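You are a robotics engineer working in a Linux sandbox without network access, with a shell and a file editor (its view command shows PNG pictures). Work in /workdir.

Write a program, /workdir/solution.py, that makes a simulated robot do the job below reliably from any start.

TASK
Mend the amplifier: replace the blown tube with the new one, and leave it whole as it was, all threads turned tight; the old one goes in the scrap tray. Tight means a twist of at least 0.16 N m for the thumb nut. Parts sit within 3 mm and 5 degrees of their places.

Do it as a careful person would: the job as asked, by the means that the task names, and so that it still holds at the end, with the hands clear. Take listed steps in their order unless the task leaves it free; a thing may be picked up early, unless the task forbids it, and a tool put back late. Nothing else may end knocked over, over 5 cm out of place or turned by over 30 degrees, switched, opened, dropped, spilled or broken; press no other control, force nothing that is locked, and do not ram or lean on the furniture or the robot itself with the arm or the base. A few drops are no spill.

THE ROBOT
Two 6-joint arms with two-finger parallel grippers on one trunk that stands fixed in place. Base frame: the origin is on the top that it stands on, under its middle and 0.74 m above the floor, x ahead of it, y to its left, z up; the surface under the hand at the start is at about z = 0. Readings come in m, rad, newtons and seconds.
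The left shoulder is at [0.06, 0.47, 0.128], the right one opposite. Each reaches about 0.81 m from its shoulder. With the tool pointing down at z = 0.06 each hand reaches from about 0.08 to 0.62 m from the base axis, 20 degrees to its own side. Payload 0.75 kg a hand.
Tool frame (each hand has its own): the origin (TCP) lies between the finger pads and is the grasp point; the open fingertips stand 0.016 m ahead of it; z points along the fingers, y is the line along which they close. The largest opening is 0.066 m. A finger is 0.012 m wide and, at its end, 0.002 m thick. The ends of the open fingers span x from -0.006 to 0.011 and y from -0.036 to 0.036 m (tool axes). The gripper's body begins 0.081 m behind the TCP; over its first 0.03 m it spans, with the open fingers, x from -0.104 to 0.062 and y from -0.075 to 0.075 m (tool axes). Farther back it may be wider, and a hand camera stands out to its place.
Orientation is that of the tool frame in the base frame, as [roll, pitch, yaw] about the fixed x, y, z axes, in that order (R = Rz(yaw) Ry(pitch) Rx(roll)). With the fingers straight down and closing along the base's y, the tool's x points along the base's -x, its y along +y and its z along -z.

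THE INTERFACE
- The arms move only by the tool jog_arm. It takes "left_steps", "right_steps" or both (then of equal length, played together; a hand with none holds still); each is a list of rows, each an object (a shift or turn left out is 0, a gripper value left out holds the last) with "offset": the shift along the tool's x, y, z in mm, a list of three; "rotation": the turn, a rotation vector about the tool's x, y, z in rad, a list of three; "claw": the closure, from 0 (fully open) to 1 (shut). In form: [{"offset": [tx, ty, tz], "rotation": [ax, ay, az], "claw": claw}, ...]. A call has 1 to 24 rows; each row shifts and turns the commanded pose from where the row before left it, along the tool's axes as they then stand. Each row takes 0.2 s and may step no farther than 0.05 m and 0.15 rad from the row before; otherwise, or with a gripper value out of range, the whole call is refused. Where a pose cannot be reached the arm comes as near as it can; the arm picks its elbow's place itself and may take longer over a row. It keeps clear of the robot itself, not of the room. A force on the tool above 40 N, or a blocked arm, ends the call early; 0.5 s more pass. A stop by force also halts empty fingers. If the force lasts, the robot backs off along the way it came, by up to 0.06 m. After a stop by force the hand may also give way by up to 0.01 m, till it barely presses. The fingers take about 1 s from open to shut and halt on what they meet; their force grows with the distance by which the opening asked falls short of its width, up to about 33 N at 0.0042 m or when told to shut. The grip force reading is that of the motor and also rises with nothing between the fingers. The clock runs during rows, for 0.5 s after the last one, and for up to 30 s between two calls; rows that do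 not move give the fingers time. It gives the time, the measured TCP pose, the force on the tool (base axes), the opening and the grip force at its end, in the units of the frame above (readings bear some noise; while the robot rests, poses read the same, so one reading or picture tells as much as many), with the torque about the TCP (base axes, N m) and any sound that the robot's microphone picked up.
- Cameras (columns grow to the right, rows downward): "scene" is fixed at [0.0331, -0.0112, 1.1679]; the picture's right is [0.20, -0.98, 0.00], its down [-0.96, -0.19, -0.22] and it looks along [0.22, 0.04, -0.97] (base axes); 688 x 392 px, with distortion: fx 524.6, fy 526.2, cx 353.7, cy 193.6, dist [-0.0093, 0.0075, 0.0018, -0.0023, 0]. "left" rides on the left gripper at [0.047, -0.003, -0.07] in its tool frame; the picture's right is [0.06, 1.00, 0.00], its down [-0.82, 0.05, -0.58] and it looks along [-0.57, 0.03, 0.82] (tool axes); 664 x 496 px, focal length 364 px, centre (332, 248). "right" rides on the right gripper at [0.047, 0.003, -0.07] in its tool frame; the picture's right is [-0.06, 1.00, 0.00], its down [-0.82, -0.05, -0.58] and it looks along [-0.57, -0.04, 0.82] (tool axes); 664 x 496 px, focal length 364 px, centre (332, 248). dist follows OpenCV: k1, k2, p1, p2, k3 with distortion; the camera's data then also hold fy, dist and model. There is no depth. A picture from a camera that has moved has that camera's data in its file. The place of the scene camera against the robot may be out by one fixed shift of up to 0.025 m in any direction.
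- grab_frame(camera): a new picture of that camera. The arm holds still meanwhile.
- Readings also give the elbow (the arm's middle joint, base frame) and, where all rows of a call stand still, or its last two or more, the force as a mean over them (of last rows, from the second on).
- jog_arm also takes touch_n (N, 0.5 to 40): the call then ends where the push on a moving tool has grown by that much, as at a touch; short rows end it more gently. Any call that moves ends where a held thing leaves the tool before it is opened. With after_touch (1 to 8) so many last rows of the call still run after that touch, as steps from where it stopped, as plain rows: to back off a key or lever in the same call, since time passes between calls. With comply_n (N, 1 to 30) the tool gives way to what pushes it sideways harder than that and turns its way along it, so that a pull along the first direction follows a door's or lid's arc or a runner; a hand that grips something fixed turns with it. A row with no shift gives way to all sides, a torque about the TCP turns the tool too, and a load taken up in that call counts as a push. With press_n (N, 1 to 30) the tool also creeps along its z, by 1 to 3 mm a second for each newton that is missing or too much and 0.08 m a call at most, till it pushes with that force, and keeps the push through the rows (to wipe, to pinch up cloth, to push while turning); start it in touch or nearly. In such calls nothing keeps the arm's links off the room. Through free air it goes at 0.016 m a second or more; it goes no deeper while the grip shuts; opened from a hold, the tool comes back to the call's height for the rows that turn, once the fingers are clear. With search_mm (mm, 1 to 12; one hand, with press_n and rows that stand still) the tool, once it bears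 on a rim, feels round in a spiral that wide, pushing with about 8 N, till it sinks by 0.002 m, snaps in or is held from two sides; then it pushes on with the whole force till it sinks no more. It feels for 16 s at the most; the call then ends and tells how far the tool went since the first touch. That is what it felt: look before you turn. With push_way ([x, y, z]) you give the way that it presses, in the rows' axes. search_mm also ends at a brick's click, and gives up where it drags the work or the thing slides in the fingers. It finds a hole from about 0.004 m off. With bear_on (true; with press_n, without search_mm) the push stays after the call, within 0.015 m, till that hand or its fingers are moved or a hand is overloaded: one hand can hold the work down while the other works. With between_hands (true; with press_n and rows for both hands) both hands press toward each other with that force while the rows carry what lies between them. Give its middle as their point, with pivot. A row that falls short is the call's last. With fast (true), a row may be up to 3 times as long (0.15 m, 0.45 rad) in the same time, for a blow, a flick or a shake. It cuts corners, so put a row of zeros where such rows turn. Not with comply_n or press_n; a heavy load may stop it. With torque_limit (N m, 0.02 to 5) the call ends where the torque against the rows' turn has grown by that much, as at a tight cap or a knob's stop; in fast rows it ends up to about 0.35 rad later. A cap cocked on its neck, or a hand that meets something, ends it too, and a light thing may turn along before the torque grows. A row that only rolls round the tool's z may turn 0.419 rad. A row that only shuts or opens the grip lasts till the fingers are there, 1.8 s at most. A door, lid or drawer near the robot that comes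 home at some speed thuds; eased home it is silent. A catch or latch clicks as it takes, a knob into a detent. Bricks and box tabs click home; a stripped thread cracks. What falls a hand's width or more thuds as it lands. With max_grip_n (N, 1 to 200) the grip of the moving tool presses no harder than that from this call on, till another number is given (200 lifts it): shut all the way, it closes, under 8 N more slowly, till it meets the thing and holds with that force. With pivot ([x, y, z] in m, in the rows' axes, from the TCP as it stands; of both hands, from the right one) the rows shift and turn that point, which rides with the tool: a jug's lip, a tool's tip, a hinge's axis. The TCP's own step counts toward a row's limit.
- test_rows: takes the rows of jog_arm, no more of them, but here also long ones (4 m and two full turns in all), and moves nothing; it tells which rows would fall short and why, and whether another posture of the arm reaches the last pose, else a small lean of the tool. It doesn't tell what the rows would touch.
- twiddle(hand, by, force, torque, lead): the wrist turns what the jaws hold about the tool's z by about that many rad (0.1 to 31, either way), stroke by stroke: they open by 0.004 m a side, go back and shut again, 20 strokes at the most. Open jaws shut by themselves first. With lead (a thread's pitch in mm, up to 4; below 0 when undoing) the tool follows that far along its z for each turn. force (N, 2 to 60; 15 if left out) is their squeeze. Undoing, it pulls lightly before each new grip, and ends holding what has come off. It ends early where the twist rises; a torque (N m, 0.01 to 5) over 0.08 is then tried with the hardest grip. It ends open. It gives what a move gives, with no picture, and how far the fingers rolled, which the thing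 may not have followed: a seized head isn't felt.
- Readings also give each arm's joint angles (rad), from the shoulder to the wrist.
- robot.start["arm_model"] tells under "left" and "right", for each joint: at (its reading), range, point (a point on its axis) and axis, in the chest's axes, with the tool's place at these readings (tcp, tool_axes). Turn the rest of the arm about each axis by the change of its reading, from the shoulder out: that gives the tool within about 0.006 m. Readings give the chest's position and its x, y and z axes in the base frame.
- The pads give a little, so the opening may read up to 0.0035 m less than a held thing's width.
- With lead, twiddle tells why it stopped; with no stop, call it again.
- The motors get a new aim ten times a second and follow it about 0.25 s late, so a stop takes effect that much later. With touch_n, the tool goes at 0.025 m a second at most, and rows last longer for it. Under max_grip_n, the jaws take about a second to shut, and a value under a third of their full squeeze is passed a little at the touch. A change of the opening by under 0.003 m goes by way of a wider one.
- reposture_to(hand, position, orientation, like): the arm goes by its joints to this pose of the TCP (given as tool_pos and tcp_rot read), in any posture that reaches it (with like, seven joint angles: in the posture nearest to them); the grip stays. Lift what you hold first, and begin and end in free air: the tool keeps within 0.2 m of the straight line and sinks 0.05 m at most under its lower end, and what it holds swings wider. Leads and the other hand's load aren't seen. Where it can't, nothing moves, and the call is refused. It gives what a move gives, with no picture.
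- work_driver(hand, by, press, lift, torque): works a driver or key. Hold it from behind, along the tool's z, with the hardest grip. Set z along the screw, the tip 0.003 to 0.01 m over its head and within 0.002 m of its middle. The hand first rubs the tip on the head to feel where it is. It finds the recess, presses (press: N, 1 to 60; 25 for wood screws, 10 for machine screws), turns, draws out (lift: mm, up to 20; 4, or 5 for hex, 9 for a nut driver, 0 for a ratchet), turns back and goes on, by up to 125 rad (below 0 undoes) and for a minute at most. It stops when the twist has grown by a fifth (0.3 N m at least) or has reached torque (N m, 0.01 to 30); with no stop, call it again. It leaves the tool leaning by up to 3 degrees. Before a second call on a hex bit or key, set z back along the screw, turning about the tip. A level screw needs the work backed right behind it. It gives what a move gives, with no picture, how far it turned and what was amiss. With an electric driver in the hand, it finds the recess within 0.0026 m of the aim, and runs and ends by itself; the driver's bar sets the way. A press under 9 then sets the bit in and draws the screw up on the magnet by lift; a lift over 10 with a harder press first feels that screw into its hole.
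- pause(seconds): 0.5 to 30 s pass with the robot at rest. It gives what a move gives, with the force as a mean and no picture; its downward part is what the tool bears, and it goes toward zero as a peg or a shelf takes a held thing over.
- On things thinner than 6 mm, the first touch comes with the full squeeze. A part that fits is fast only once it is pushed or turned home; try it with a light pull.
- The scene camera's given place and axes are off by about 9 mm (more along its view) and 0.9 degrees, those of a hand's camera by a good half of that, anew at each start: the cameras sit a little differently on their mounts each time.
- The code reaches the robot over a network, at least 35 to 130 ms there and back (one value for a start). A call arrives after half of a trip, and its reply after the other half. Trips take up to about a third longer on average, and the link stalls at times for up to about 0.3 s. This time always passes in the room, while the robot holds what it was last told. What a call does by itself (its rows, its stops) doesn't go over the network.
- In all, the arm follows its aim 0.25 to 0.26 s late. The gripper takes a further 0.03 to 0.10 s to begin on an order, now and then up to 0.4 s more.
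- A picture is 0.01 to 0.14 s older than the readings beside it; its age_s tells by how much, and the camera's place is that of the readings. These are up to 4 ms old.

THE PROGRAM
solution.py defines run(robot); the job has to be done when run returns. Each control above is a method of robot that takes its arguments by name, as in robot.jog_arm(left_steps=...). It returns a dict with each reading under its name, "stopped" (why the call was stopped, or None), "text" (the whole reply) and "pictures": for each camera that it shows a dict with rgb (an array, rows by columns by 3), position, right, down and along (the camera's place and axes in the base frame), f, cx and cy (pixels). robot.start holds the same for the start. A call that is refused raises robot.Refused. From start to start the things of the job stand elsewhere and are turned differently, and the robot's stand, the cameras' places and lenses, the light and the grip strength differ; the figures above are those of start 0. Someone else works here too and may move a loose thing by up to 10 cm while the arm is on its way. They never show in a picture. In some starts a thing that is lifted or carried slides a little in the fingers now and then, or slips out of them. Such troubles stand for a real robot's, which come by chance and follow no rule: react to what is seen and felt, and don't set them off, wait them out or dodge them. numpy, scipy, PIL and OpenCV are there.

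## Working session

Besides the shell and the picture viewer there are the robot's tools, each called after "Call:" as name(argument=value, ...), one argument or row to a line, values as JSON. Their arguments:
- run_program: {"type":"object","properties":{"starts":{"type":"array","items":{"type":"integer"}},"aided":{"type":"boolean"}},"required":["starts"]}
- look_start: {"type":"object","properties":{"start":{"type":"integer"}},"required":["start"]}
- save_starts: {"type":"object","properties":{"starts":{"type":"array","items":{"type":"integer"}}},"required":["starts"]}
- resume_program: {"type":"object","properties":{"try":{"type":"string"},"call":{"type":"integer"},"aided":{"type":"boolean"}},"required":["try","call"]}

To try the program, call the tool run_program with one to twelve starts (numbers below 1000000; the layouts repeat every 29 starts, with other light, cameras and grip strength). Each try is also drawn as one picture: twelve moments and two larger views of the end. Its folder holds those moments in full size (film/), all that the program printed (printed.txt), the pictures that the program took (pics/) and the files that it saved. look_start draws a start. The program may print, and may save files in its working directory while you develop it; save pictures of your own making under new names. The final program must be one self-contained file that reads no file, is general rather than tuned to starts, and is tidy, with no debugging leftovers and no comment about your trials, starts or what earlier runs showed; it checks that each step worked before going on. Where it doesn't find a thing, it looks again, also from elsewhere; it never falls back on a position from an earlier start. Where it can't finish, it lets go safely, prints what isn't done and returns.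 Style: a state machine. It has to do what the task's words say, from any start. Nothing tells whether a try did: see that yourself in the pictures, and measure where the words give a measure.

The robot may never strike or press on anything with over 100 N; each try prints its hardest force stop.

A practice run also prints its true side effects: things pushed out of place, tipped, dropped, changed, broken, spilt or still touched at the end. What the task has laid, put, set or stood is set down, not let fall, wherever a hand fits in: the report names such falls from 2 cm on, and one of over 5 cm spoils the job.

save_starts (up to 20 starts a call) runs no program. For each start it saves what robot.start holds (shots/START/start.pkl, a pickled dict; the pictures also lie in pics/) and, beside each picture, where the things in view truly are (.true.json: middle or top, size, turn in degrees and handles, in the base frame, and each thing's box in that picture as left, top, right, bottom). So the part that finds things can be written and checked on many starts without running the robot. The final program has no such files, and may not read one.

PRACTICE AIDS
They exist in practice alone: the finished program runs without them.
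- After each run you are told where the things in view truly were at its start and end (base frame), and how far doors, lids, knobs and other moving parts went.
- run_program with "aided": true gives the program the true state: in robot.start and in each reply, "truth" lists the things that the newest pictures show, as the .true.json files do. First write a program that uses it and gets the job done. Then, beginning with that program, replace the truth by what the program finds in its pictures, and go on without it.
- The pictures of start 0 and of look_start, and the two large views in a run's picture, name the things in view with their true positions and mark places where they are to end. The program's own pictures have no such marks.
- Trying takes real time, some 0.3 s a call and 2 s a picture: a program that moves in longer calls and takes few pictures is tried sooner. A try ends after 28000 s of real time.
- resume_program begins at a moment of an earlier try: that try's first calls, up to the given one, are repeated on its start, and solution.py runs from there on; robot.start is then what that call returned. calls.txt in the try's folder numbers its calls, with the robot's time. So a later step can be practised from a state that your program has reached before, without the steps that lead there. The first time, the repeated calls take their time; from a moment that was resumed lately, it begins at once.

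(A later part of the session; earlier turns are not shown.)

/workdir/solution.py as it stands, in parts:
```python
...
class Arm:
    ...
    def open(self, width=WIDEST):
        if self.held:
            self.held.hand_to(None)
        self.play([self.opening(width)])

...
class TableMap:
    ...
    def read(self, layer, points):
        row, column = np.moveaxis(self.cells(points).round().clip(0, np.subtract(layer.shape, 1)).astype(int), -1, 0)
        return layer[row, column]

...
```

Call:
run_program(
  starts=[420,424,433,439,443,445],
  aided=true,
)

```text
start 420: the program ran to its end; ended at 918 s after 504 calls; force stops 0; side effects: none; picture: runs/036_start420/film.png
truly, at the start (base frame, m): tube cage middle [0.247, -0.08, 0.123], turned -90.0 degrees; new tube middle [0.137, -0.112, 0.043], turned 132.0 degrees; thumb nut middle [0.247, 0.046, 0.068], turned -90.0 degrees; thumb nut middle [0.247, -0.206, 0.068], turned -90.0 degrees; scrap tray inside top [0.342, 0.155, 0.004], turned -90.0 degrees; tuner washer middle [0.288, 0.505, 0.016], turned 90.0 degrees; tuner nut middle [0.326, 0.505, 0.012], turned 90.0 degrees; tuner washer middle [0.288, 0.545, 0.016], turned 90.0 degrees; tube amplifier middle [0.281, -0.08, 0.062], turned -90.0 degrees; tuner nut middle [0.326, 0.545, 0.012], turned 90.0 degrees; peg board middle [0.307, 0.565, 0.01], turned -90.0 degrees; bass neck middle [0.417, 0.566, 0.016], turned -90.0 degrees; amplifier leaflet middle [0.553, -0.249, 0.133], turned -91.0 degrees; bass neck leaflet middle [0.59, 0.56, 0.133], turned -90.0 degrees; bass tuner middle [0.315, 0.687, 0.027], turned -90.0 degrees; bass tuner middle [0.315, 0.741, 0.027], turned -90.0 degrees
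truly, at the end (base frame, m): tube cage middle [0.248, -0.08, 0.123], turned -90.0 degrees; thumb nut middle [0.247, 0.046, 0.067], turned -80.0 degrees; thumb nut middle [0.247, -0.206, 0.067], turned -110.0 degrees; blown tube middle [0.341, 0.151, 0.02], turned -76.0 degrees; scrap tray inside top [0.342, 0.155, 0.004], turned -90.0 degrees; tuner washer middle [0.288, 0.505, 0.016], turned 90.0 degrees; tuner washer middle [0.288, 0.545, 0.016], turned 90.0 degrees; tuner nut middle [0.326, 0.505, 0.012], turned 90.0 degrees; tuner nut middle [0.326, 0.545, 0.012], turned 90.0 degrees; peg board middle [0.307, 0.565, 0.01], turned -90.0 degrees; gold pole piece middle [0.249, -0.666, 0.017], turned 90.0 degrees; silver pole piece middle [0.285, -0.666, 0.017], turned 90.0 degrees; bass neck middle [0.417, 0.566, 0.016], turned -90.0 degrees; pole holder middle [0.267, -0.73, 0.007], turned -90.0 degrees; cream bobbin middle [0.372, -0.74, 0.007], turned -90.0 degrees; tube rest middle [0.197, 0.145, 0.01], turned -90.0 degrees
The amplifier is mended and the blown tube is in the scrap tray.

start 424: the program ran to its end; ended at 1009 s after 518 calls; force stops 0; side effects: none; picture: runs/036_start424/film.png
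truly, at the start (base frame, m): tube cage middle [0.147, -0.08, 0.123], turned -90.0 degrees; rectifier tube middle [0.147, -0.136, 0.102], turned -90.0 degrees; new tube middle [0.096, 0.257, 0.015], turned 176.0 degrees; thumb nut middle [0.147, 0.046, 0.068], turned -90.0 degrees; thumb nut middle [0.147, -0.206, 0.068], turned -90.0 degrees; blown tube middle [0.147, -0.08, 0.102], turned -90.0 degrees; scrap tray inside top [0.242, 0.155, 0.004], turned -90.0 degrees; tube amplifier middle [0.181, -0.08, 0.062], turned -90.0 degrees; amplifier leaflet middle [0.442, -0.183, 0.133], turned -87.0 degrees; scrap tray middle [0.242, 0.155, 0.016], turned -90.0 degrees; tube rest middle [0.064, 0.165, 0.01], turned -100.0 degrees
truly, at the end (base frame, m): tube cage middle [0.147, -0.079, 0.123], turned -90.0 degrees; rectifier tube middle [0.147, -0.136, 0.102], turned -90.0 degrees; new tube middle [0.147, -0.08, 0.102], turned -90.0 degrees; thumb nut middle [0.147, 0.046, 0.067], turned -111.0 degrees; thumb nut middle [0.147, -0.206, 0.067], turned -86.0 degrees; blown tube middle [0.247, 0.173, 0.019], turned -78.0 degrees; scrap tray inside top [0.242, 0.155, 0.004], turned -90.0 degrees; bass neck middle [0.317, 0.566, 0.016], turned -90.0 degrees; silver pole piece middle [0.185, -0.666, 0.017], turned 90.0 degrees; bass neck leaflet middle [0.49, 0.56, 0.133], turned -90.0 degrees; pole holder middle [0.167, -0.73, 0.007], turned -90.0 degrees; cream bobbin middle [0.272, -0.74, 0.007], turned -90.0 degrees; black bobbin middle [0.332, -0.74, 0.007], turned -90.0 degrees; amplifier leaflet middle [0.442, -0.183, 0.133], turned -87.0 degrees; scrap tray middle [0.242, 0.155, 0.016], turned -90.0 degrees; tube rest middle [0.064, 0.165, 0.01], turned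 -100.0 degrees
The amplifier is mended and the blown tube is in the scrap tray.

start 433: the program ran to its end; ended at 1047 s after 534 calls; force stops 0; side effects: none; picture: runs/036_start433/film.png
truly, at the start (base frame, m): tube cage middle [0.247, -0.08, 0.123], turned -90.0 degrees; new tube middle [0.112, 0.212, 0.016], turned 154.0 degrees; thumb nut middle [0.247, 0.046, 0.068], turned -90.0 degrees; thumb nut middle [0.247, -0.206, 0.068], turned -90.0 degrees; scrap tray inside top [0.342, 0.155, 0.004], turned -90.0 degrees; tube amplifier middle [0.281, -0.08, 0.062], turned -90.0 degrees; tuner washer middle [0.288, 0.505, 0.016], turned 90.0 degrees; tuner nut middle [0.326, 0.505, 0.012], turned 90.0 degrees; tuner washer middle [0.288, 0.545, 0.016], turned 90.0 degrees; tuner nut middle [0.326, 0.545, 0.012], turned 90.0 degrees; peg board middle [0.307, 0.565, 0.01], turned -90.0 degrees; bass neck middle [0.417, 0.566, 0.016], turned -90.0 degrees; bass neck leaflet middle [0.59, 0.56, 0.133], turned -90.0 degrees; bass tuner middle [0.315, 0.687, 0.027], turned -90.0 degrees; amplifier leaflet middle [0.563, -0.121, 0.133], turned -94.0 degrees; bass tuner middle [0.315, 0.741, 0.027], turned -90.0 degrees
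truly, at the end (base frame, m): tube cage middle [0.247, -0.081, 0.123], turned -90.0 degrees; thumb nut middle [0.247, 0.046, 0.067], turned -110.0 degrees; thumb nut middle [0.247, -0.206, 0.067], turned -92.0 degrees; blown tube middle [0.34, 0.16, 0.02], turned -75.0 degrees; scrap tray inside top [0.342, 0.155, 0.004], turned -90.0 degrees; tuner washer middle [0.288, 0.505, 0.016], turned 90.0 degrees; tuner washer middle [0.288, 0.545, 0.016], turned 90.0 degrees; peg board middle [0.307, 0.565, 0.01], turned -90.0 degrees; gold pole piece middle [0.249, -0.666, 0.017], turned 90.0 degrees; silver pole piece middle [0.285, -0.666, 0.017], turned 90.0 degrees; bass neck middle [0.417, 0.566, 0.016], turned -90.0 degrees; bass tuner middle [0.315, 0.687, 0.027], turned -90.0 degrees; pole holder middle [0.267, -0.73, 0.007], turned -90.0 degrees; bass tuner middle [0.315, 0.741, 0.027], turned -90.0 degrees; cream bobbin middle [0.372, -0.74, 0.007], turned -90.0 degrees; bass neck leaflet middle [0.59, 0.56, 0.133], turned -90.0 degrees
The amplifier is mended and the blown tube is in the scrap tray.

start 439: the program ran to its end; ended at 974 s after 515 calls; force stops 0; side effects: none; picture: runs/036_start439/film.png
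truly, at the start (base frame, m): tube cage middle [0.247, -0.08, 0.123], turned -90.0 degrees; rectifier tube middle [0.247, -0.136, 0.102], turned -90.0 degrees; new tube middle [0.091, 0.033, 0.016], turned -6.0 degrees; thumb nut middle [0.247, 0.046, 0.068], turned -90.0 degrees; thumb nut middle [0.247, -0.206, 0.068], turned -90.0 degrees; blown tube middle [0.247, -0.08, 0.102], turned -90.0 degrees; scrap tray inside top [0.342, 0.155, 0.004], turned -90.0 degrees; tube amplifier middle [0.281, -0.08, 0.062], turned -90.0 degrees; tuner washer middle [0.288, 0.505, 0.016], turned 90.0 degrees; tuner nut middle [0.326, 0.505, 0.012], turned 90.0 degrees; tuner washer middle [0.288, 0.545, 0.016], turned 90.0 degrees; tuner nut middle [0.326, 0.545, 0.012], turned 90.0 degrees; peg board middle [0.307, 0.565, 0.01], turned -90.0 degrees; bass neck middle [0.417, 0.566, 0.016], turned -90.0 degrees; amplifier leaflet middle [0.53, -0.051, 0.133], turned -88.0 degrees; bass neck leaflet middle [0.591, 0.56, 0.133], turned -90.0 degrees
truly, at the end (base frame, m): tube cage middle [0.248, -0.08, 0.123], turned -90.0 degrees; rectifier tube middle [0.247, -0.136, 0.102], turned -90.0 degrees; new tube middle [0.247, -0.08, 0.102], turned -91.0 degrees; thumb nut middle [0.247, 0.046, 0.067], turned -94.0 degrees; thumb nut middle [0.247, -0.206, 0.067], turned -107.0 degrees; blown tube middle [0.335, 0.146, 0.02], turned -74.0 degrees; scrap tray inside top [0.342, 0.155, 0.004], turned -90.0 degrees; tuner washer middle [0.288, 0.505, 0.016], turned 90.0 degrees; tuner washer middle [0.288, 0.545, 0.016], turned 90.0 degrees; tuner nut middle [0.326, 0.505, 0.012], turned 90.0 degrees; tuner nut middle [0.326, 0.545, 0.012], turned 90.0 degrees; peg board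 middle [0.307, 0.565, 0.01], turned -90.0 degrees; gold pole piece middle [0.249, -0.666, 0.017], turned 90.0 degrees; silver pole piece middle [0.285, -0.666, 0.017], turned 90.0 degrees; bass neck middle [0.417, 0.566, 0.016], turned -90.0 degrees; bass tuner middle [0.315, 0.687, 0.027], turned -90.0 degrees
The amplifier is mended and the blown tube is in the scrap tray.

start 443: the program ran to its end; ended at 993 s after 528 calls; force stops 0; side effects: none; picture: runs/036_start443/film.png
truly, at the start (base frame, m): tube cage middle [0.247, -0.08, 0.123], turned -90.0 degrees; rectifier tube middle [0.247, -0.136, 0.102], turned -90.0 degrees; new tube middle [0.178, 0.004, 0.039], turned -54.0 degrees; thumb nut middle [0.247, 0.046, 0.068], turned -90.0 degrees; thumb nut middle [0.247, -0.206, 0.068], turned -90.0 degrees; blown tube middle [0.247, -0.08, 0.102], turned -90.0 degrees; scrap tray inside top [0.342, 0.155, 0.004], turned -90.0 degrees; tube amplifier middle [0.281, -0.08, 0.062], turned -90.0 degrees; tuner washer middle [0.288, 0.505, 0.016], turned 90.0 degrees; tuner nut middle [0.326, 0.505, 0.012], turned 90.0 degrees; tuner washer middle [0.288, 0.545, 0.016], turned 90.0 degrees; tuner nut middle [0.326, 0.545, 0.012], turned 90.0 degrees; peg board middle [0.307, 0.565, 0.01], turned -90.0 degrees; bass neck middle [0.417, 0.566, 0.016], turned -90.0 degrees; amplifier leaflet middle [0.531, -0.137, 0.133], turned -83.0 degrees; tube rest middle [0.122, 0.031, 0.01], turned -99.0 degrees
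truly, at the end (base frame, m): tube cage middle [0.248, -0.08, 0.123], turned -90.0 degrees; rectifier tube middle [0.247, -0.136, 0.102], turned -90.0 degrees; new tube middle [0.247, -0.08, 0.102], turned -90.0 degrees; thumb nut middle [0.247, 0.046, 0.067], turned -107.0 degrees; thumb nut middle [0.247, -0.206, 0.067], turned -94.0 degrees; gold pole piece middle [0.249, -0.666, 0.017], turned 90.0 degrees; silver pole piece middle [0.285, -0.666, 0.017], turned 90.0 degrees; bass neck middle [0.417, 0.566, 0.016], turned -90.0 degrees; pole holder middle [0.267, -0.73, 0.007], turned -90.0 degrees; cream bobbin middle [0.372, -0.74, 0.007], turned -90.0 degrees; bass neck leaflet middle [0.59, 0.56, 0.133], turned -90.0 degrees; scrap tray middle [0.342, 0.155, 0.016], turned -90.0 degrees; black bobbin middle [0.432, -0.74, 0.007], turned -90.0 degrees
The amplifier is mended and the blown tube is in the scrap tray.

start 445: the program ran to its end; ended at 945 s after 504 calls; force stops 0; side effects: none; picture: runs/036_start445/film.png
truly, at the start (base frame, m): tube cage middle [0.147, -0.08, 0.123], turned -90.0 degrees; rectifier tube middle [0.147, -0.136, 0.102], turned -90.0 degrees; new tube middle [0.021, 0.188, 0.043], turned 137.0 degrees; thumb nut middle [0.147, 0.046, 0.068], turned -90.0 degrees; thumb nut middle [0.147, -0.206, 0.068], turned -90.0 degrees; blown tube middle [0.147, -0.08, 0.102], turned -90.0 degrees; scrap tray inside top [0.242, 0.155, 0.004], turned -90.0 degrees; amplifier leaflet middle [0.465, -0.176, 0.133], turned -87.0 degrees; scrap tray middle [0.242, 0.155, 0.016], turned -90.0 degrees; tube amplifier middle [0.181, -0.08, 0.062], turned -90.0 degrees; tube rest middle [0.097, 0.145, 0.01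], turned -90.0 degrees
truly, at the end (base frame, m): tube cage middle [0.146, -0.081, 0.123], turned -90.0 degrees; rectifier tube middle [0.147, -0.136, 0.102], turned -90.0 degrees; new tube middle [0.147, -0.08, 0.102], turned -90.0 degrees; thumb nut middle [0.147, 0.046, 0.067], turned -83.0 degrees; blown tube middle [0.236, 0.154, 0.02], turned -71.0 degrees; scrap tray inside top [0.242, 0.155, 0.004], turned -90.0 degrees; bass neck middle [0.317, 0.566, 0.016], turned -90.0 degrees; silver pole piece middle [0.185, -0.666, 0.017], turned 90.0 degrees; gold pole piece middle [0.149, -0.666, 0.017], turned 90.0 degrees; bass neck leaflet middle [0.49, 0.56, 0.133], turned -90.0 degrees; pole holder middle [0.167, -0.73, 0.007], turned -90.0 degrees; cream bobbin middle [0.272, -0.74, 0.007], turned -90.0 degrees; black bobbin middle [0.332, -0.74, 0.007], turned -90.0 degrees; scrap tray middle [0.242, 0.155, 0.016], turned -90.0 degrees; amplifier leaflet middle [0.465, -0.176, 0.133], turned -87.0 degrees; tube rest middle [0.097, 0.145, 0.01], turned -90.0 degrees
The amplifier is mended and the blown tube is in the scrap tray.
```

```bash
cd /workdir; grep -h TROUBLE runs/036*/dev.txt | sort | uniq -c; grep -c 'INJECT' runs/036*/dev.txt | cut -d: -f2 | tr '\n' ' '; tools/odd '036*' | cut -d'|' -f1,2; tools/tight '036*' | cut -c1-170; rm -rf old/src_v10; cp -r src old/src_v10
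```

```text
      1 !!! TROUBLE the new tube left the fingers
4 4 4 4 4 4 420 | undo.lx3#21 undo.rx3#74 pick.cx3#123 find.nx2#181 pick.nx2#189 find.cx1#244 pick.rx2#300 find.rx1#305 start.rx2#321 pick.lx2#408 find.lx1#412 
424 | undo.lx3#21 undo.rx3#74 pick.cx3#122 find.bx1#182 find.nx2#186 pick.nx2#197 hand_over.nx1#224 find.cx1#268 pick.rx2#327 find.rx1#332 pick.lx2#420 find.lx1#424 
433 | undo.lx3#21 undo.rx3#70 pick.cx3#117 find.nx3#175 pick.nx3#187 hand_over.nx1#249 find.cx1#283 pick.rx2#334 find.rx1#340 pick.lx2#425 find.lx1#429 
439 | find.nx3#21 undo.lx3#35 undo.rx3#84 pick.cx3#133 pick.nx3#187 hand_over.nx1#214 find.cx1#290 pick.rx2#331 find.rx1#336 pick.lx2#420 find.lx1#425 
443 | undo.lx3#21 undo.rx3#71 pick.cx3#121 find.bx1#180 find.nx2#184 pick.nx2#189 hand_over.nx2#209 plug_in.nx2#236 find.cx1#282 pick.rx2#328 find.rx1#333 pick.lx2#426 find.lx1#430 
445 | undo.lx3#21 undo.rx3#75 pick.cx3#123 find.nx2#182 pick.nx3#186 plug_in.nx2#232 find.cx1#275 pick.rx2#319 find.rx1#324 pick.lx2#408 find.lx1#412 
036/420 rr n20 12 8 13 12 15 19 18 15 14 28 33 25 25 | w 23.0 creep [-1, 0, 0] z82 roll136 nut135
036/420 ll n15 12 10 15 16 15 17 15 21 22 20 25 29 26 29 | w 22.6 creep [-1, 0, 0] z82 roll105 nut104
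036/424 rr n18 13 16 21 23 28 32 25 33 | w 22.4 creep [0, 0, 1] z82 roll112 nut111
036/424 ll n22 20 16 17 22 20 22 27 25 27 | w 23.2 creep [-1, 0, 0] z82 roll137 nut135
036/433 rr n16 13 11 6 8 16 12 20 15 25 26 23 28 27 | w 22.7 creep [0, 0, -1] z82 roll118 nut116
036/433 ll n21 13 14 16 11 18 20 21 20 23 24 26 30 | w 23.0 creep [3, 1, -1] z81 roll136 nut133
036/439 rr n21 15 17 21 17 14 24 24 24 25 30 | w 23.2 creep [-2, -1, -1] z83 roll133 nut131
036/439 ll n18 13 17 12 12 19 16 20 22 26 30 26 29 | w 22.8 creep [-1, -1, 0] z83 roll120 nut118
036/443 rr n17 12 7 13 14 15 19 16 18 21 26 21 27 30 | w 22.7 creep [-1, -1, 0] z83 roll120 nut118
036/443 ll n20 13 12 16 17 18 19 20 22 18 25 26 27 36 | w 23.0 creep [0, 1, 0] z81 roll132 nut131
036/445 rr n22 20 18 23 23 26 30 31 | w 23.2 creep [-1, 0, -1] z83 roll134 nut132
036/445 ll n14 13 6 13 9 12 20 15 15 18 23 20 23 22 29 26 | w 22.4 creep [2, 1, 0] z81 roll109 nut105
```

```bash
cd /workdir && W=170 tools/seg '036*443' 209 236 | grep -v align | cut -c1-170 | head -40; tools/build final; awk 'length>120{print FILENAME": "FNR": "length}' solution.py; python3 -m pyflakes solution.py 2>&1 | head; python3 - <<'E'
import ast,re,collections
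s=open('/workdir/solution.py').read(); t=ast.parse(s)
names=[n.name for n in ast.walk(t) if isinstance(n,(ast.FunctionDef,ast.ClassDef))]+[n.id for n in ast.walk(t) if isinstance(n,ast.Name) and isinstance(n.ctx,ast.Store)]+[n.attr for n in ast.walk(t) if isinstance(n,ast.Attribute) and isinstance(n.ctx,ast.Store)]+[a.name for n in ast.walk(t) if isinstance(n,(ast.Import,ast.ImportFrom)) for a in n.names]
print([n for n in set(names) if len(re.findall(r'\b'+n+r'\b',s))<2])
E
```

```text
#209   gauge new tube: ok f151 0.76/0.50 n68 of8 [-92.1 86.4 19.6][5.9 32.0] yaw 37.8 d0.8mm 3.5deg TRUE-est[1.0 -0.1 0.6] yaw 28 tilt 35
=== #209 hand_over new tube
#210 t449 r 11 | [155.6 10.6 248.3][37.0 -17.1] hd -29.1 F[-0 3 1] Tz-0.02 w27.5
#211   gauge new tube: ok f160 0.88/0.61 n76 of1 [-93.7 139.5 201.0][46.1 1.3] yaw 29.9 d0.6mm 1.6deg TRUE-est[-0.2 -0.1 0.8] yaw 36 tilt 47
#212 t451 l 1 | [215.0 467.4 280.1][-0.8 -1.2] hd -0.0 F[0 -1 0] Tz-0.02 w46.1
#213 t455 l 19 | [221.7 72.0 236.0][-26.0 64.6] hd 64.8 F[-2 2 -0] Tz-0.10 w46.1
#214   gauge new tube: ok f162 0.71/0.29 n36 of8 [-94.2 139.1 203.7][46.8 2.2] yaw 30.4 d2.8mm 1.0deg TRUE-est[-0.2 -0.3 -1.6] yaw 36 tilt 46
#215 t458 l 4 | [203.6 62.5 229.8][-26.9 64.6] hd 66.1 F[3 -2 -0] Tz-0.08 w46.1
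#216 t459 l 3 | [201.4 65.4 231.7][-26.9 64.7] hd 66.2 F[4 -3 0] Tz0.05 w46.1
#217   gauge new tube: ok f173 0.72/0.30 n39 of8 [-98.0 139.2 202.5][46.1 5.3] yaw 31.9 d4.0mm 2.9deg TRUE-est[1.4 -0.7 -0.6] yaw 36 tilt 47
#218 t462 l 7 | [157.6 49.0 215.2][-30.2 65.2] hd 68.2 F[1 -2 -1] Tz-0.05 w46.1
#219 t463 l 2 g=200 | [157.7 48.8 215.1][-30.3 65.1] hd 68.4 F[1 -3 1] Tz-0.11 w29.8
#220 t465 r 1 | [155.4 10.8 250.1][37.5 -17.1] hd -29.4 F[1 4 2] Tz0.00 w46.4
#221 t467 r 8 | [137.7 -27.4 297.3][37.7 -17.1] hd -29.4 F[1 2 -1] Tz0.04 w46.4
#222   gauge new tube: ok f180 0.83/0.51 n65 of1 [-99.0 139.6 201.5][46.3 3.5] yaw 30.7 d1.6mm 1.6deg TRUE-est[3.6 -1.1 1.4] yaw 36 tilt 47
=== #222 hand_over new tube
#223 t471 r 13 | [217.3 -470.8 280.9][1.6 -0.6] hd 0.4 F[-2 1 -2] Tz-0.05 w46.4
#224 t474 l 14 | [220.3 -5.4 212.6][-44.7 -0.7] hd 90.9 F[2 -2 -0] Tz-0.06 w29.8
#225   gauge new tube: ok f182 0.87/0.62 n67 of1 [-29.4 81.9 196.1][44.0 0.9] yaw 90.6 d1.2mm 2.9deg TRUE-est[-0.2 -0.6 -0.5] yaw 87 tilt 48
#226 t475 r 1 | [218.0 -470.9 281.5][1.6 -0.6] hd 0.4 F[-1 -1 -2] Tz0.04 w46.4
#227 t480 r 19 | [221.2 -90.6 291.6][43.7 1.0] hd 91.0 F[-1 -1 -3] Tz0.02 w46.4
#228   gauge new tube: ok f184 0.74/0.48 n50 of2 [-28.5 85.6 196.2][48.3 1.3] yaw 86.9 d3.8mm 5.8deg TRUE-est[-1.4 -2.0 2.8] yaw 87 tilt 48
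#229 t482 r 5 | [225.4 -77.9 275.6][48.4 1.3] hd 87.1 F[1 0 0] Tz0.07 w46.4
#230 t483 r 3 | [222.9 -77.1 274.2][48.4 1.7] hd 87.5 F[1 1 0] Tz-0.08 w46.4
#231   gauge new tube: ok f187 0.74/0.49 n63 of8 [-29.7 88.3 194.4][47.8 2.3] yaw 87.8 d3.5mm 1.1deg TRUE-est[-0.8 -4.0 4.3] yaw 87 tilt 48
#232 t486 r 7 | [222.9 -40.5 238.7][47.3 2.3] hd 88.0 F[-1 -0 -1] Tz0.04 w46.4
#233 t488 r 2 g=200 | [222.6 -40.3 239.3][47.5 2.6] hd 88.1 F[1 -1 -1] Tz0.02 w27.5
#234 t489 l 1 | [222.0 -4.1 213.1][-44.8 -1.1] hd 91.2 F[-1 0 -1] Tz-0.02 w45.8
#235 t491 l 8 | [219.9 39.4 257.6][-45.0 -1.1] hd 91.5 F[1 -1 0] Tz0.01 w45.8
#236   gauge new tube: ok f197 0.76/0.37 n38 of8 [-28.5 84.3 197.9][47.8 0.8] yaw 87.7 d5.5mm 1.6deg TRUE-est[-0.0 0.1 1.8] yaw 87 tilt 48
=== #236 plug_in new tube
solution.py: 468: 123
solution.py: 1079: 123
solution.py: 1300: 121
solution.py: 1405: 126
solution.py: 1485: 121
solution.py: 1944: 123
python3.13: No module named pyflakes
[]
```

```bash
cd /workdir && f=$(grep -l TROUBLE runs/036*/dev.txt); echo $f; grep -B9 -A3 TROUBLE $f | grep -v align | cut -c1-190; for n in 468 1079 1300 1405 1485 1944; do sed -n ${n}p solution.py; done; W=170 tools/seg '036*443' 240 272 | grep -E '===|gauge|heard|press' | cut -c1-170
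```

```text
runs/036_start433/dev.txt
#203 t445 l jog 1 | [90.8 249.3 121.2][-13.1 -7.9] hd -59.6 F[0 0 -0] Tz0.00 w38.1
#204 t447 l jog 11 | [99.9 189.8 70.7][-1.5 1.0] hd -116.8 F[-1 2 -1] Tz-0.01 w38.1
#205   locate new tube: ok f211 0.86/0.66 n59 of2 [-154.6 253.6 17.8][-81.8 41.6] yaw 2.8 d1.3mm 0.1deg unmarked TRUE-est[-0.2 -0.5 -0.4] yaw 244 tilt 92 (0.2s)
#206 t449 l jog 4 | [99.1 188.9 53.3][-1.6 0.6] hd -117.1 F[0 -1 1] Tz-0.02 w38.1
#207 t451 l jog 5 | [98.8 190.7 22.0][-1.5 0.6] hd -117.1 F[0 2 0] Tz-0.01 w38.1
#208 t452 l jog 3 | [98.5 190.1 21.6][-1.5 0.7] hd -117.1 F[-0 2 -1] Tz0.00 w38.1
#209 t453 l jog 2 max_grip_n=200 | [97.9 190.0 21.6][-1.5 0.9] hd -117.1 F[1 1 -0] Tz0.02 w30.1
#210 t456 l jog 8 | [99.5 183.6 48.7][-3.3 0.5] hd -116.9 F[-0 4 14] Tz0.02 w0.0
!!! TROUBLE the new tube left the fingers
=== #210 recover new tube
#211 t457 l jog 1 | [99.5 182.7 49.8][-3.6 0.7] hd -117.1 F[-1 -2 0] Tz0.00 w12.2
#212 t460 l jog 9 | [98.5 182.1 89.4][-3.7 0.8] hd -117.1 F[-0 -0 -1] Tz-0.02 w12.2
            shades = shades_along(pixels[:, None] + ways[:, None] * (offset[:, None] + np.arange(-3, 3.1, 0.5))[..., None])
        return hand_pose((0, 0, 11.5 * MM), heading, tilt * DEG) @ frame(None, (-4.5 * MM * (abs(tilt) > 30), 0, -11 * MM))
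        parts = [solid for thing in self.fitted() if thing is not without for solid in placed(thing.solids, thing.local)]
                        found.append((merit.max() + 0.05 * (rest[2, 2] > 0.99), shifted(pose, shifts[borne][merit.argmax()])))
            points = np.vstack([apply(pose, tips), apply(pose, body), np.linspace(*arm.links(arm.inverse(pose))[1:], 6)])
            pose = spun(frame(turn(axis * lean * (1 if crosswise(tube.local) else -1)), (x, y, z)), spin) @ inv(tube.local)
#244   gauge new tube: ok f214 0.83/0.49 n58 of1 [-1.4 -0.6 73.6][0.7 0.8] yaw -2.9 d1.6mm 3.2deg TRUE-est[-0.1 1.1 -2.2] yaw -3 tilt 1
#247   gauge new tube: ok f216 0.79/0.48 n56 of3 [1.4 0.9 75.3][-0.0 -0.4] yaw 0.2 d0.3mm 0.3deg TRUE-est[-0.1 0.1 -1.0] yaw 0 tilt 0
#252   gauge new tube: ok f220 0.87/0.48 n62 of1 [-0.5 -1.9 74.6][-0.7 0.3] yaw -0.5 d0.3mm 0.5deg TRUE-est[-0.7 0.3 -1.2] yaw 0 tilt 1
#257   gauge new tube: ok f222 0.82/0.47 n59 of1 [-0.5 -0.2 75.7][0.1 -0.2] yaw -0.2 d0.0mm 0.2deg TRUE-est[-0.4 0.3 -1.3] yaw 0 tilt 0
#263   gauge new tube: ok f224 0.80/0.45 n57 of1 [1.1 3.3 70.8][1.1 -0.4] yaw -0.3 d0.4mm 0.5deg TRUE-est[-0.8 0.5 -1.4] yaw 1 tilt 1
=== #264 plug_in new tube
#266   gauge new tube: ok f226 0.76/0.48 n55 of8 [0.2 0.7 76.3][0.0 0.0] yaw 0.9 d0.1mm 0.7deg TRUE-est[-0.2 0.3 -1.9] yaw 1 tilt 0
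```

```bash
cd /workdir && ls src tools old && wc -l src/* solution.py && awk 'length>120{print FILENAME": "FNR": "$0}' src/*
```

```text
old:
final_v9.py
src_v1
src_v10
src_v2
src_v3
src_v4
src_v5
src_v6
src_v7
src_v8
src_v9

src:
10_geometry.py
20_shapes.py
30_vision.py
40_arm.py
50_things.py
60_bench.py
70_moves.py
80_job.py

tools:
ba.py
build
crops.py
ed.py
fall.py
fall2
gal.py
kin.py
last
lib.py
mock.py
mock2
mont.py
odd
pics.py
plugs.py
seg
show
states
story
summ.py
t1.py
t10.py
t11.py
t12.py
t13.py
t14.py
t15.py
t16.py
t17.py
t18.py
t19.py
t2.py
t20.py
t21.py
t22.py
t23.py
t24.py
t25.py
t3.py
t30.py
t31.py
t32.py
t33.py
t34.py
t35.py
t36.py
t4.py
t40.py
t41.py
t42.py
t43.py
t5.py
t50.py
t51.py
t52.py
t53.py
t6.py
t7.py
t8.py
t9.py
tight
vis.py
   214 src/10_geometry.py
    85 src/20_shapes.py
   297 src/30_vision.py
   308 src/40_arm.py
   309 src/50_things.py
   306 src/60_bench.py
    96 src/70_moves.py
   613 src/80_job.py
  2228 solution.py
  4456 total
src/30_vision.py: 169:             shades = shades_along(pixels[:, None] + ways[:, None] * (offset[:, None] + np.arange(-3, 3.1, 0.5))[..., None])
src/50_things.py: 175:         return hand_pose((0, 0, 11.5 * MM), heading, tilt * DEG) @ frame(None, (-4.5 * MM * (abs(tilt) > 30), 0, -11 * MM))
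src/60_bench.py: 87:         parts = [solid for thing in self.fitted() if thing is not without for solid in placed(thing.solids, thing.local)]
src/60_bench.py: 192:                         found.append((merit.max() + 0.05 * (rest[2, 2] > 0.99), shifted(pose, shifts[borne][merit.argmax()])))
src/60_bench.py: 272:             points = np.vstack([apply(pose, tips), apply(pose, body), np.linspace(*arm.links(arm.inverse(pose))[1:], 6)])
src/80_job.py: 329:             pose = spun(frame(turn(axis * lean * (1 if crosswise(tube.local) else -1)), (x, y, z)), spin) @ inv(tube.local)
```

```bash
cd /workdir && cat src/10_geometry.py src/20_shapes.py
```

```text
"""Replace the blown tube of the amplifier.

The job is a state machine (class Job, at the end).  Things are found by fitting outlines of
their known shapes to the pictures.  The same fits calibrate the arms' joints and the hand
cameras while the job runs, so poses below are true poses unless they are called readings.
"""
import collections
import copy
import functools
import itertools
import math

import cv2
import numpy as np
from numpy.linalg import inv, norm
from scipy.spatial import ConvexHull
from scipy.spatial.transform import Rotation

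MM = 0.001
DEG = math.pi / 180
UP = np.array([0.0, 0.0, 1.0])


class Trouble(Exception):
    """A step did not work."""


# ---------------------------------------------------------------- geometry

def turn(vector):
    return cv2.Rodrigues(np.asarray(vector, float))[0]


def turn_of(matrix):
    return Rotation.from_matrix(matrix[:3, :3]).as_rotvec()


def frame(rotation=None, at=(0, 0, 0)):
    pose = np.eye(4)
    if rotation is not None:
        pose[:3, :3] = rotation
    pose[:3, 3] = at
    return pose


def step_pose(step):
    return frame(turn(step[:3]), step[3:])


def pose_step(pose):
    return np.r_[turn_of(pose), pose[:3, 3]]


def flat_pose(x, y, yaw, z=0.0):
    return frame(turn(UP * yaw), (x, y, z))


def apply(pose, points):
    return np.asarray(points) @ pose[:3, :3].T + pose[:3, 3]


def spun(pose, angle):
    """The pose turned about its own z."""
    return pose @ flat_pose(0, 0, angle)


def shifted(pose, shift):
    return frame(pose[:3, :3], pose[:3, 3] + shift)


def raised(pose, height):
    return shifted(pose, UP * height)


def drawn_up(hand, height):
    """A hand's pose, raised without a shift along the line on which its fingers close."""
    way = UP - hand[:3, 1] * hand[2, 1]
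    return shifted(hand, way * height / max(way[2], 0.5))


def backed(pose, distance):
    """The pose drawn back along its own z."""
    return shifted(pose, -pose[:3, 2] * distance)


def swung(pose, vector, centre):
    """The pose turned by a rotation vector about a point."""
    rotation = turn(vector)
    return frame(rotation, centre - rotation @ centre) @ pose


def unit(vectors):
    return vectors / np.maximum(norm(vectors, axis=-1, keepdims=True), 1e-12)


def wrap(angle):
    return (angle + math.pi) % (2 * math.pi) - math.pi


def bearing(vector):
    return math.atan2(vector[1], vector[0])


def level(angle):
    return np.array([math.cos(angle), math.sin(angle), 0.0])


def turn_between(a, b):
    """The shortest rotation vector that takes direction a to direction b."""
    axis = np.cross(a, b)
    return unit(axis) * math.atan2(norm(axis), np.dot(a, b))


def split(pose, axis=UP):
    """How the pose's z leans from this axis (a rotation vector), and its yaw with the lean undone."""
    lean = turn_between(axis, pose[:3, 2])
    return lean, bearing(turn(-lean) @ pose[:3, 0] * axis[2])


def circle(count):
    return wrap(np.arange(count) * 2 * math.pi / count)


def ramp(value, zero, one):
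    return np.clip((value - zero) / (one - zero), 0, 1)


def hand_pose(at, heading, tilt=0.0):
    """Fingers down, the camera looking toward heading; tilt leans the fingers that way."""
    return frame(turn(UP * heading) @ turn([0, -tilt, 0]) @ np.diag([-1.0, 1.0, -1.0]), at)


class Solid:
    """The convex hull of points, rounded by a radius.  Without a colour it only hides things."""

    def __init__(self, points, colour=None, radius=0.0):
        self.points, self.colour, self.radius = np.asarray(points, float), colour, radius
        hull = ConvexHull(self.points)
        faces = hull.equations
        face, corner = np.nonzero(hull.neighbors > np.arange(len(faces))[:, None])
        other = hull.neighbors[face, corner]
        sharp = (faces[face, :3] * faces[other, :3]).sum(1) < 0.99999
        self.edges = np.c_[hull.simplices[face, corner - 1], hull.simplices[face, corner - 2]][sharp]
        self.sides = faces[np.c_[face, other][sharp]]
        self.planes = np.unique(faces.round(7), axis=0)
        self.middle = self.points.mean(0)
        self.size = norm(self.points - self.middle, axis=1).max() + radius

    def moved(self, pose):
        result, back = copy.copy(self), inv(pose)
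        result.points, result.middle = apply(pose, self.points), apply(pose, self.middle)
        result.sides, result.planes = self.sides @ back, self.planes @ back
        return result

    def outline(self, eye, gap):
        """Points of the outline seen from eye, gap rad apart, and their outward normals."""
        facing = self.sides[..., :3] @ eye + self.sides[..., 3] > 0
        a, b = self.points[self.edges[facing[:, 0] != facing[:, 1]].T]
        normal = unit(np.cross(a - eye, b - eye))
        normal *= -np.sign(normal @ (self.middle - eye))[:, None]
        count = np.maximum(1, np.round(norm(unit(a - eye) - unit(b - eye), axis=1) / gap)).astype(int)
        edge = np.repeat(np.arange(len(a)), count)
        share = (np.arange(len(edge)) - (np.cumsum(count) - count)[edge] + 0.5) / count[edge]
        return a[edge] + (b - a)[edge] * share[:, None] + normal[edge] * self.radius, normal[edge]

    def blocks(self, eye, points, length=1.0):
        """Which rays from eye through the points meet the solid, up to length times as far."""
        slope = (points - eye) @ self.planes[:, :3].T
        room = self.radius - self.planes[:, :3] @ eye - self.planes[:, 3]
        cut = room / np.where(abs(slope) < 1e-12, 1e-12, slope)
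        enter = np.where(slope < 0, cut, 0).max(1, initial=0)
        leave = np.where(slope >= 0, cut, length).min(1, initial=length)
        return enter < leave

    def distance(self, points):
        """A lower bound of the points' distances, below zero inside."""
        return (points @ self.planes[:, :3].T + self.planes[:, 3]).max(-1) - self.radius


def box(xs, ys, zs, colour=None, radius=0.0):
    """A box from its ranges in mm."""
    ranges = [(low + radius, high - radius) for low, high in (xs, ys, zs)]
    return Solid(np.array(list(itertools.product(*ranges))) * MM, colour, radius * MM)


def lathe(profile, colour=None, at=(0, 0), sides=20):
    """An upright round solid from (radius, height) pairs in mm."""
    ring = np.array([level(a) for a in circle(sides)]) / math.cos(math.pi / sides)
    return Solid(np.vstack([ring * r + [*at, z] for r, z in profile]) * MM, colour)


def rod(a, b, radius, colour=None, sides=8):
    """A round bar between two points, in mm."""
    a, way = np.asarray(a), np.subtract(b, a)
    bar = lathe([(radius, 0), (radius, norm(way))], colour, sides=sides)
    return bar.moved(frame(turn(turn_between(UP, way)), a * MM))


def placed(solids, pose):
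    return [solid.moved(pose) for solid in solids]


def corners(solids):
    return np.vstack([solid.points for solid in solids])


def filling(solids, gap=0.016):
    """The solids' corners, and points about gap apart between them."""
    share = np.linspace(0, 1, 17)[:, None, None, None]
    inner = np.vstack([(s.points * share + s.points[:, None] * (1 - share)).reshape(-1, 3) for s in solids])
    cells = np.round(inner / gap) @ [1, 1e3, 1e6]
    return np.vstack([corners(solids), inner[np.unique(cells, return_index=True)[1]]])


# ---------------------------------------------------------------- shapes
# The amplifier's frame is on the table under the middle socket, x toward the transformers.
# A loose thing's frame is at its foot.  A tube's red stripe faces along its -x.

TABLE_RGB = np.array([116, 145, 112])
DECK = 58 * MM
STUD_Y = 126 * MM
THREAD_PITCH = 1 * MM
THREAD_TURNS = 6

CHASSIS = [
    box((-40, 120), (-150, 150), (8, 58), 'red', 4),
    box((73.7, 98.3), (-109.5, -30.5), (58, 123.5), 'dark'),
    box((73.7, 98.3), (44.5, 105.5), (58, 111.3), 'dark'),
    box((58, 114), (-104, -36), (58, 118)),
    box((58, 114), (49, 101), (58, 106)),
    lathe([(13.2, 109.7), (13.2, 110)], 'light', (90, 4)),
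    lathe([(13.2, 58), (9, 100)], None, (90, 4)),
    box((-41, -40), (-143, 143), (0, 49)),
    box((-53, -40), (10, 85), (22, 44)),
]
STUD = [lathe([(2.75, 0), (2.75, 9.5)], 'light', sides=10)]
TUBE = [
    lathe([(4, 0), (4, 12)], 'dark', sides=8),
    lathe([(9, 4), (9, 12)], sides=8),
    lathe([(15.95, 12), (15.95, 30)], 'dark'),
    lathe([(14.35, 30), (14.35, 70)], 'glass'),
    lathe([(14, 70), (14, 73.5), (13, 78.7), (10.4, 82.9), (6.6, 85.9), (2.4, 87.3)], 'mirror'),
]
UNDER_CAGE = [
    lathe([(16.1, 58), (16.1, 70)], 'light'),
    lathe([(16.1, 58), (16.1, 70)], 'light', (0, -56)),
    lathe([(15.5, 71), (14.3, 135), (6, 145)], None, (0, -56), 10),
    lathe([(11.9, 62), (11.9, 108)], 'light', (0, 56)),
    lathe([(14.3, 58), (14.3, 62)], 'light', (0, 56)),
]
CAGE = [
    box((-29, 29), (-88, 88), (0, 98), 'dark'),
    box((-16, 16), (-140, 140), (0, 2), 'dark'),
    box((-6, 6), (-52, 52), (98, 131)),
]
NUT = [
    lathe([(12.4, 6), (12.4, 15)], 'brass'),
    lathe([(6, 0), (6, 6)], 'brass', sides=10),
    lathe([(3.15, 15), (3.15, 15.05)], 'black', sides=12),
    lathe([(3.15, -0.05), (3.15, 0)], 'black', sides=12),
]
TRAY = [Solid(corners([lathe([(12.6, z), (12.6, z + 0.1)], None, (x * a, y * b), 12)
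                       for x, y, z in ((50, 29, 0), (57.5, 32, 31.5)) for a in (1, -1) for b in (1, -1)]), 'yellow')]
TRAY_WALLS = [box(*sides, (0, 32), 'yellow') for sides in (
    ((-70, -65), (-45, 45)), ((65, 70), (-45, 45)), ((-70, 70), (-45, -40)), ((-70, 70), (40, 45)))]
TRAY_FLOOR = 4 * MM
TUBE_REST = [box((-30, 30), (-35, 35), (0, 20), 'wood')]
TUBE_REST_TOP = 20 * MM

TUBE_SEAT = flat_pose(0, 0, 0, 59 * MM)
CAGE_SEAT = flat_pose(0, 0, 0, DECK)
NUT_SEATS = dict(left=flat_pose(0, STUD_Y, -90 * DEG, 60 * MM), right=flat_pose(0, -STUD_Y, 90 * DEG, 60 * MM))

# The robot's trunk in the base frame, an arm's foot, and a gripper's body in its tool frame.
TRUNK = [
    lathe([(50, 0), (50, 35)], 'grey'),
    box((-33, 33), (-33, 33), (35, 70)),
    lathe([(30, 70), (25, 100)], sides=8),
    rod((-2, 0, 100), (-69, 0, 300), 16.3, 'dark', 16),
    rod((-67, 0, 295), (-190, 0, 660), 23),
]
FOOT = lathe([(110, 0), (50, 150)], sides=8)
GRIPPER = [
    box((-40, 32), (-76, 76), (-110, -77)),
    box((-106, 0), (-23, 23), (-150, -100)),
    box((32, 62), (-16, 16), (-95, -70)),
    box((-38, 38), (-38, 38), (-235, -110)),
]


def finger_solids(width, colour='black', whole=False):
    """The fingers in the tool frame: their tapered ends, or the whole of them."""
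    layers = [((-0.3, 9.4), (-0.55, 1.1), 14.6), ((-14.9, 18.3), (3.1, 21.0), -30.0)]
    if whole:
        layers += [((-22, 23), (4.5, 27), -47.0), ((-28, -10), (6.3, 27), -70.0)]
    points = np.array([[x, y, z] for xs, ys, z in layers for x in xs for y in ys]) * MM + [0, width / 2, 0]
    return [Solid(points * [1, side, 1], colour) for side in (1, -1)]
```

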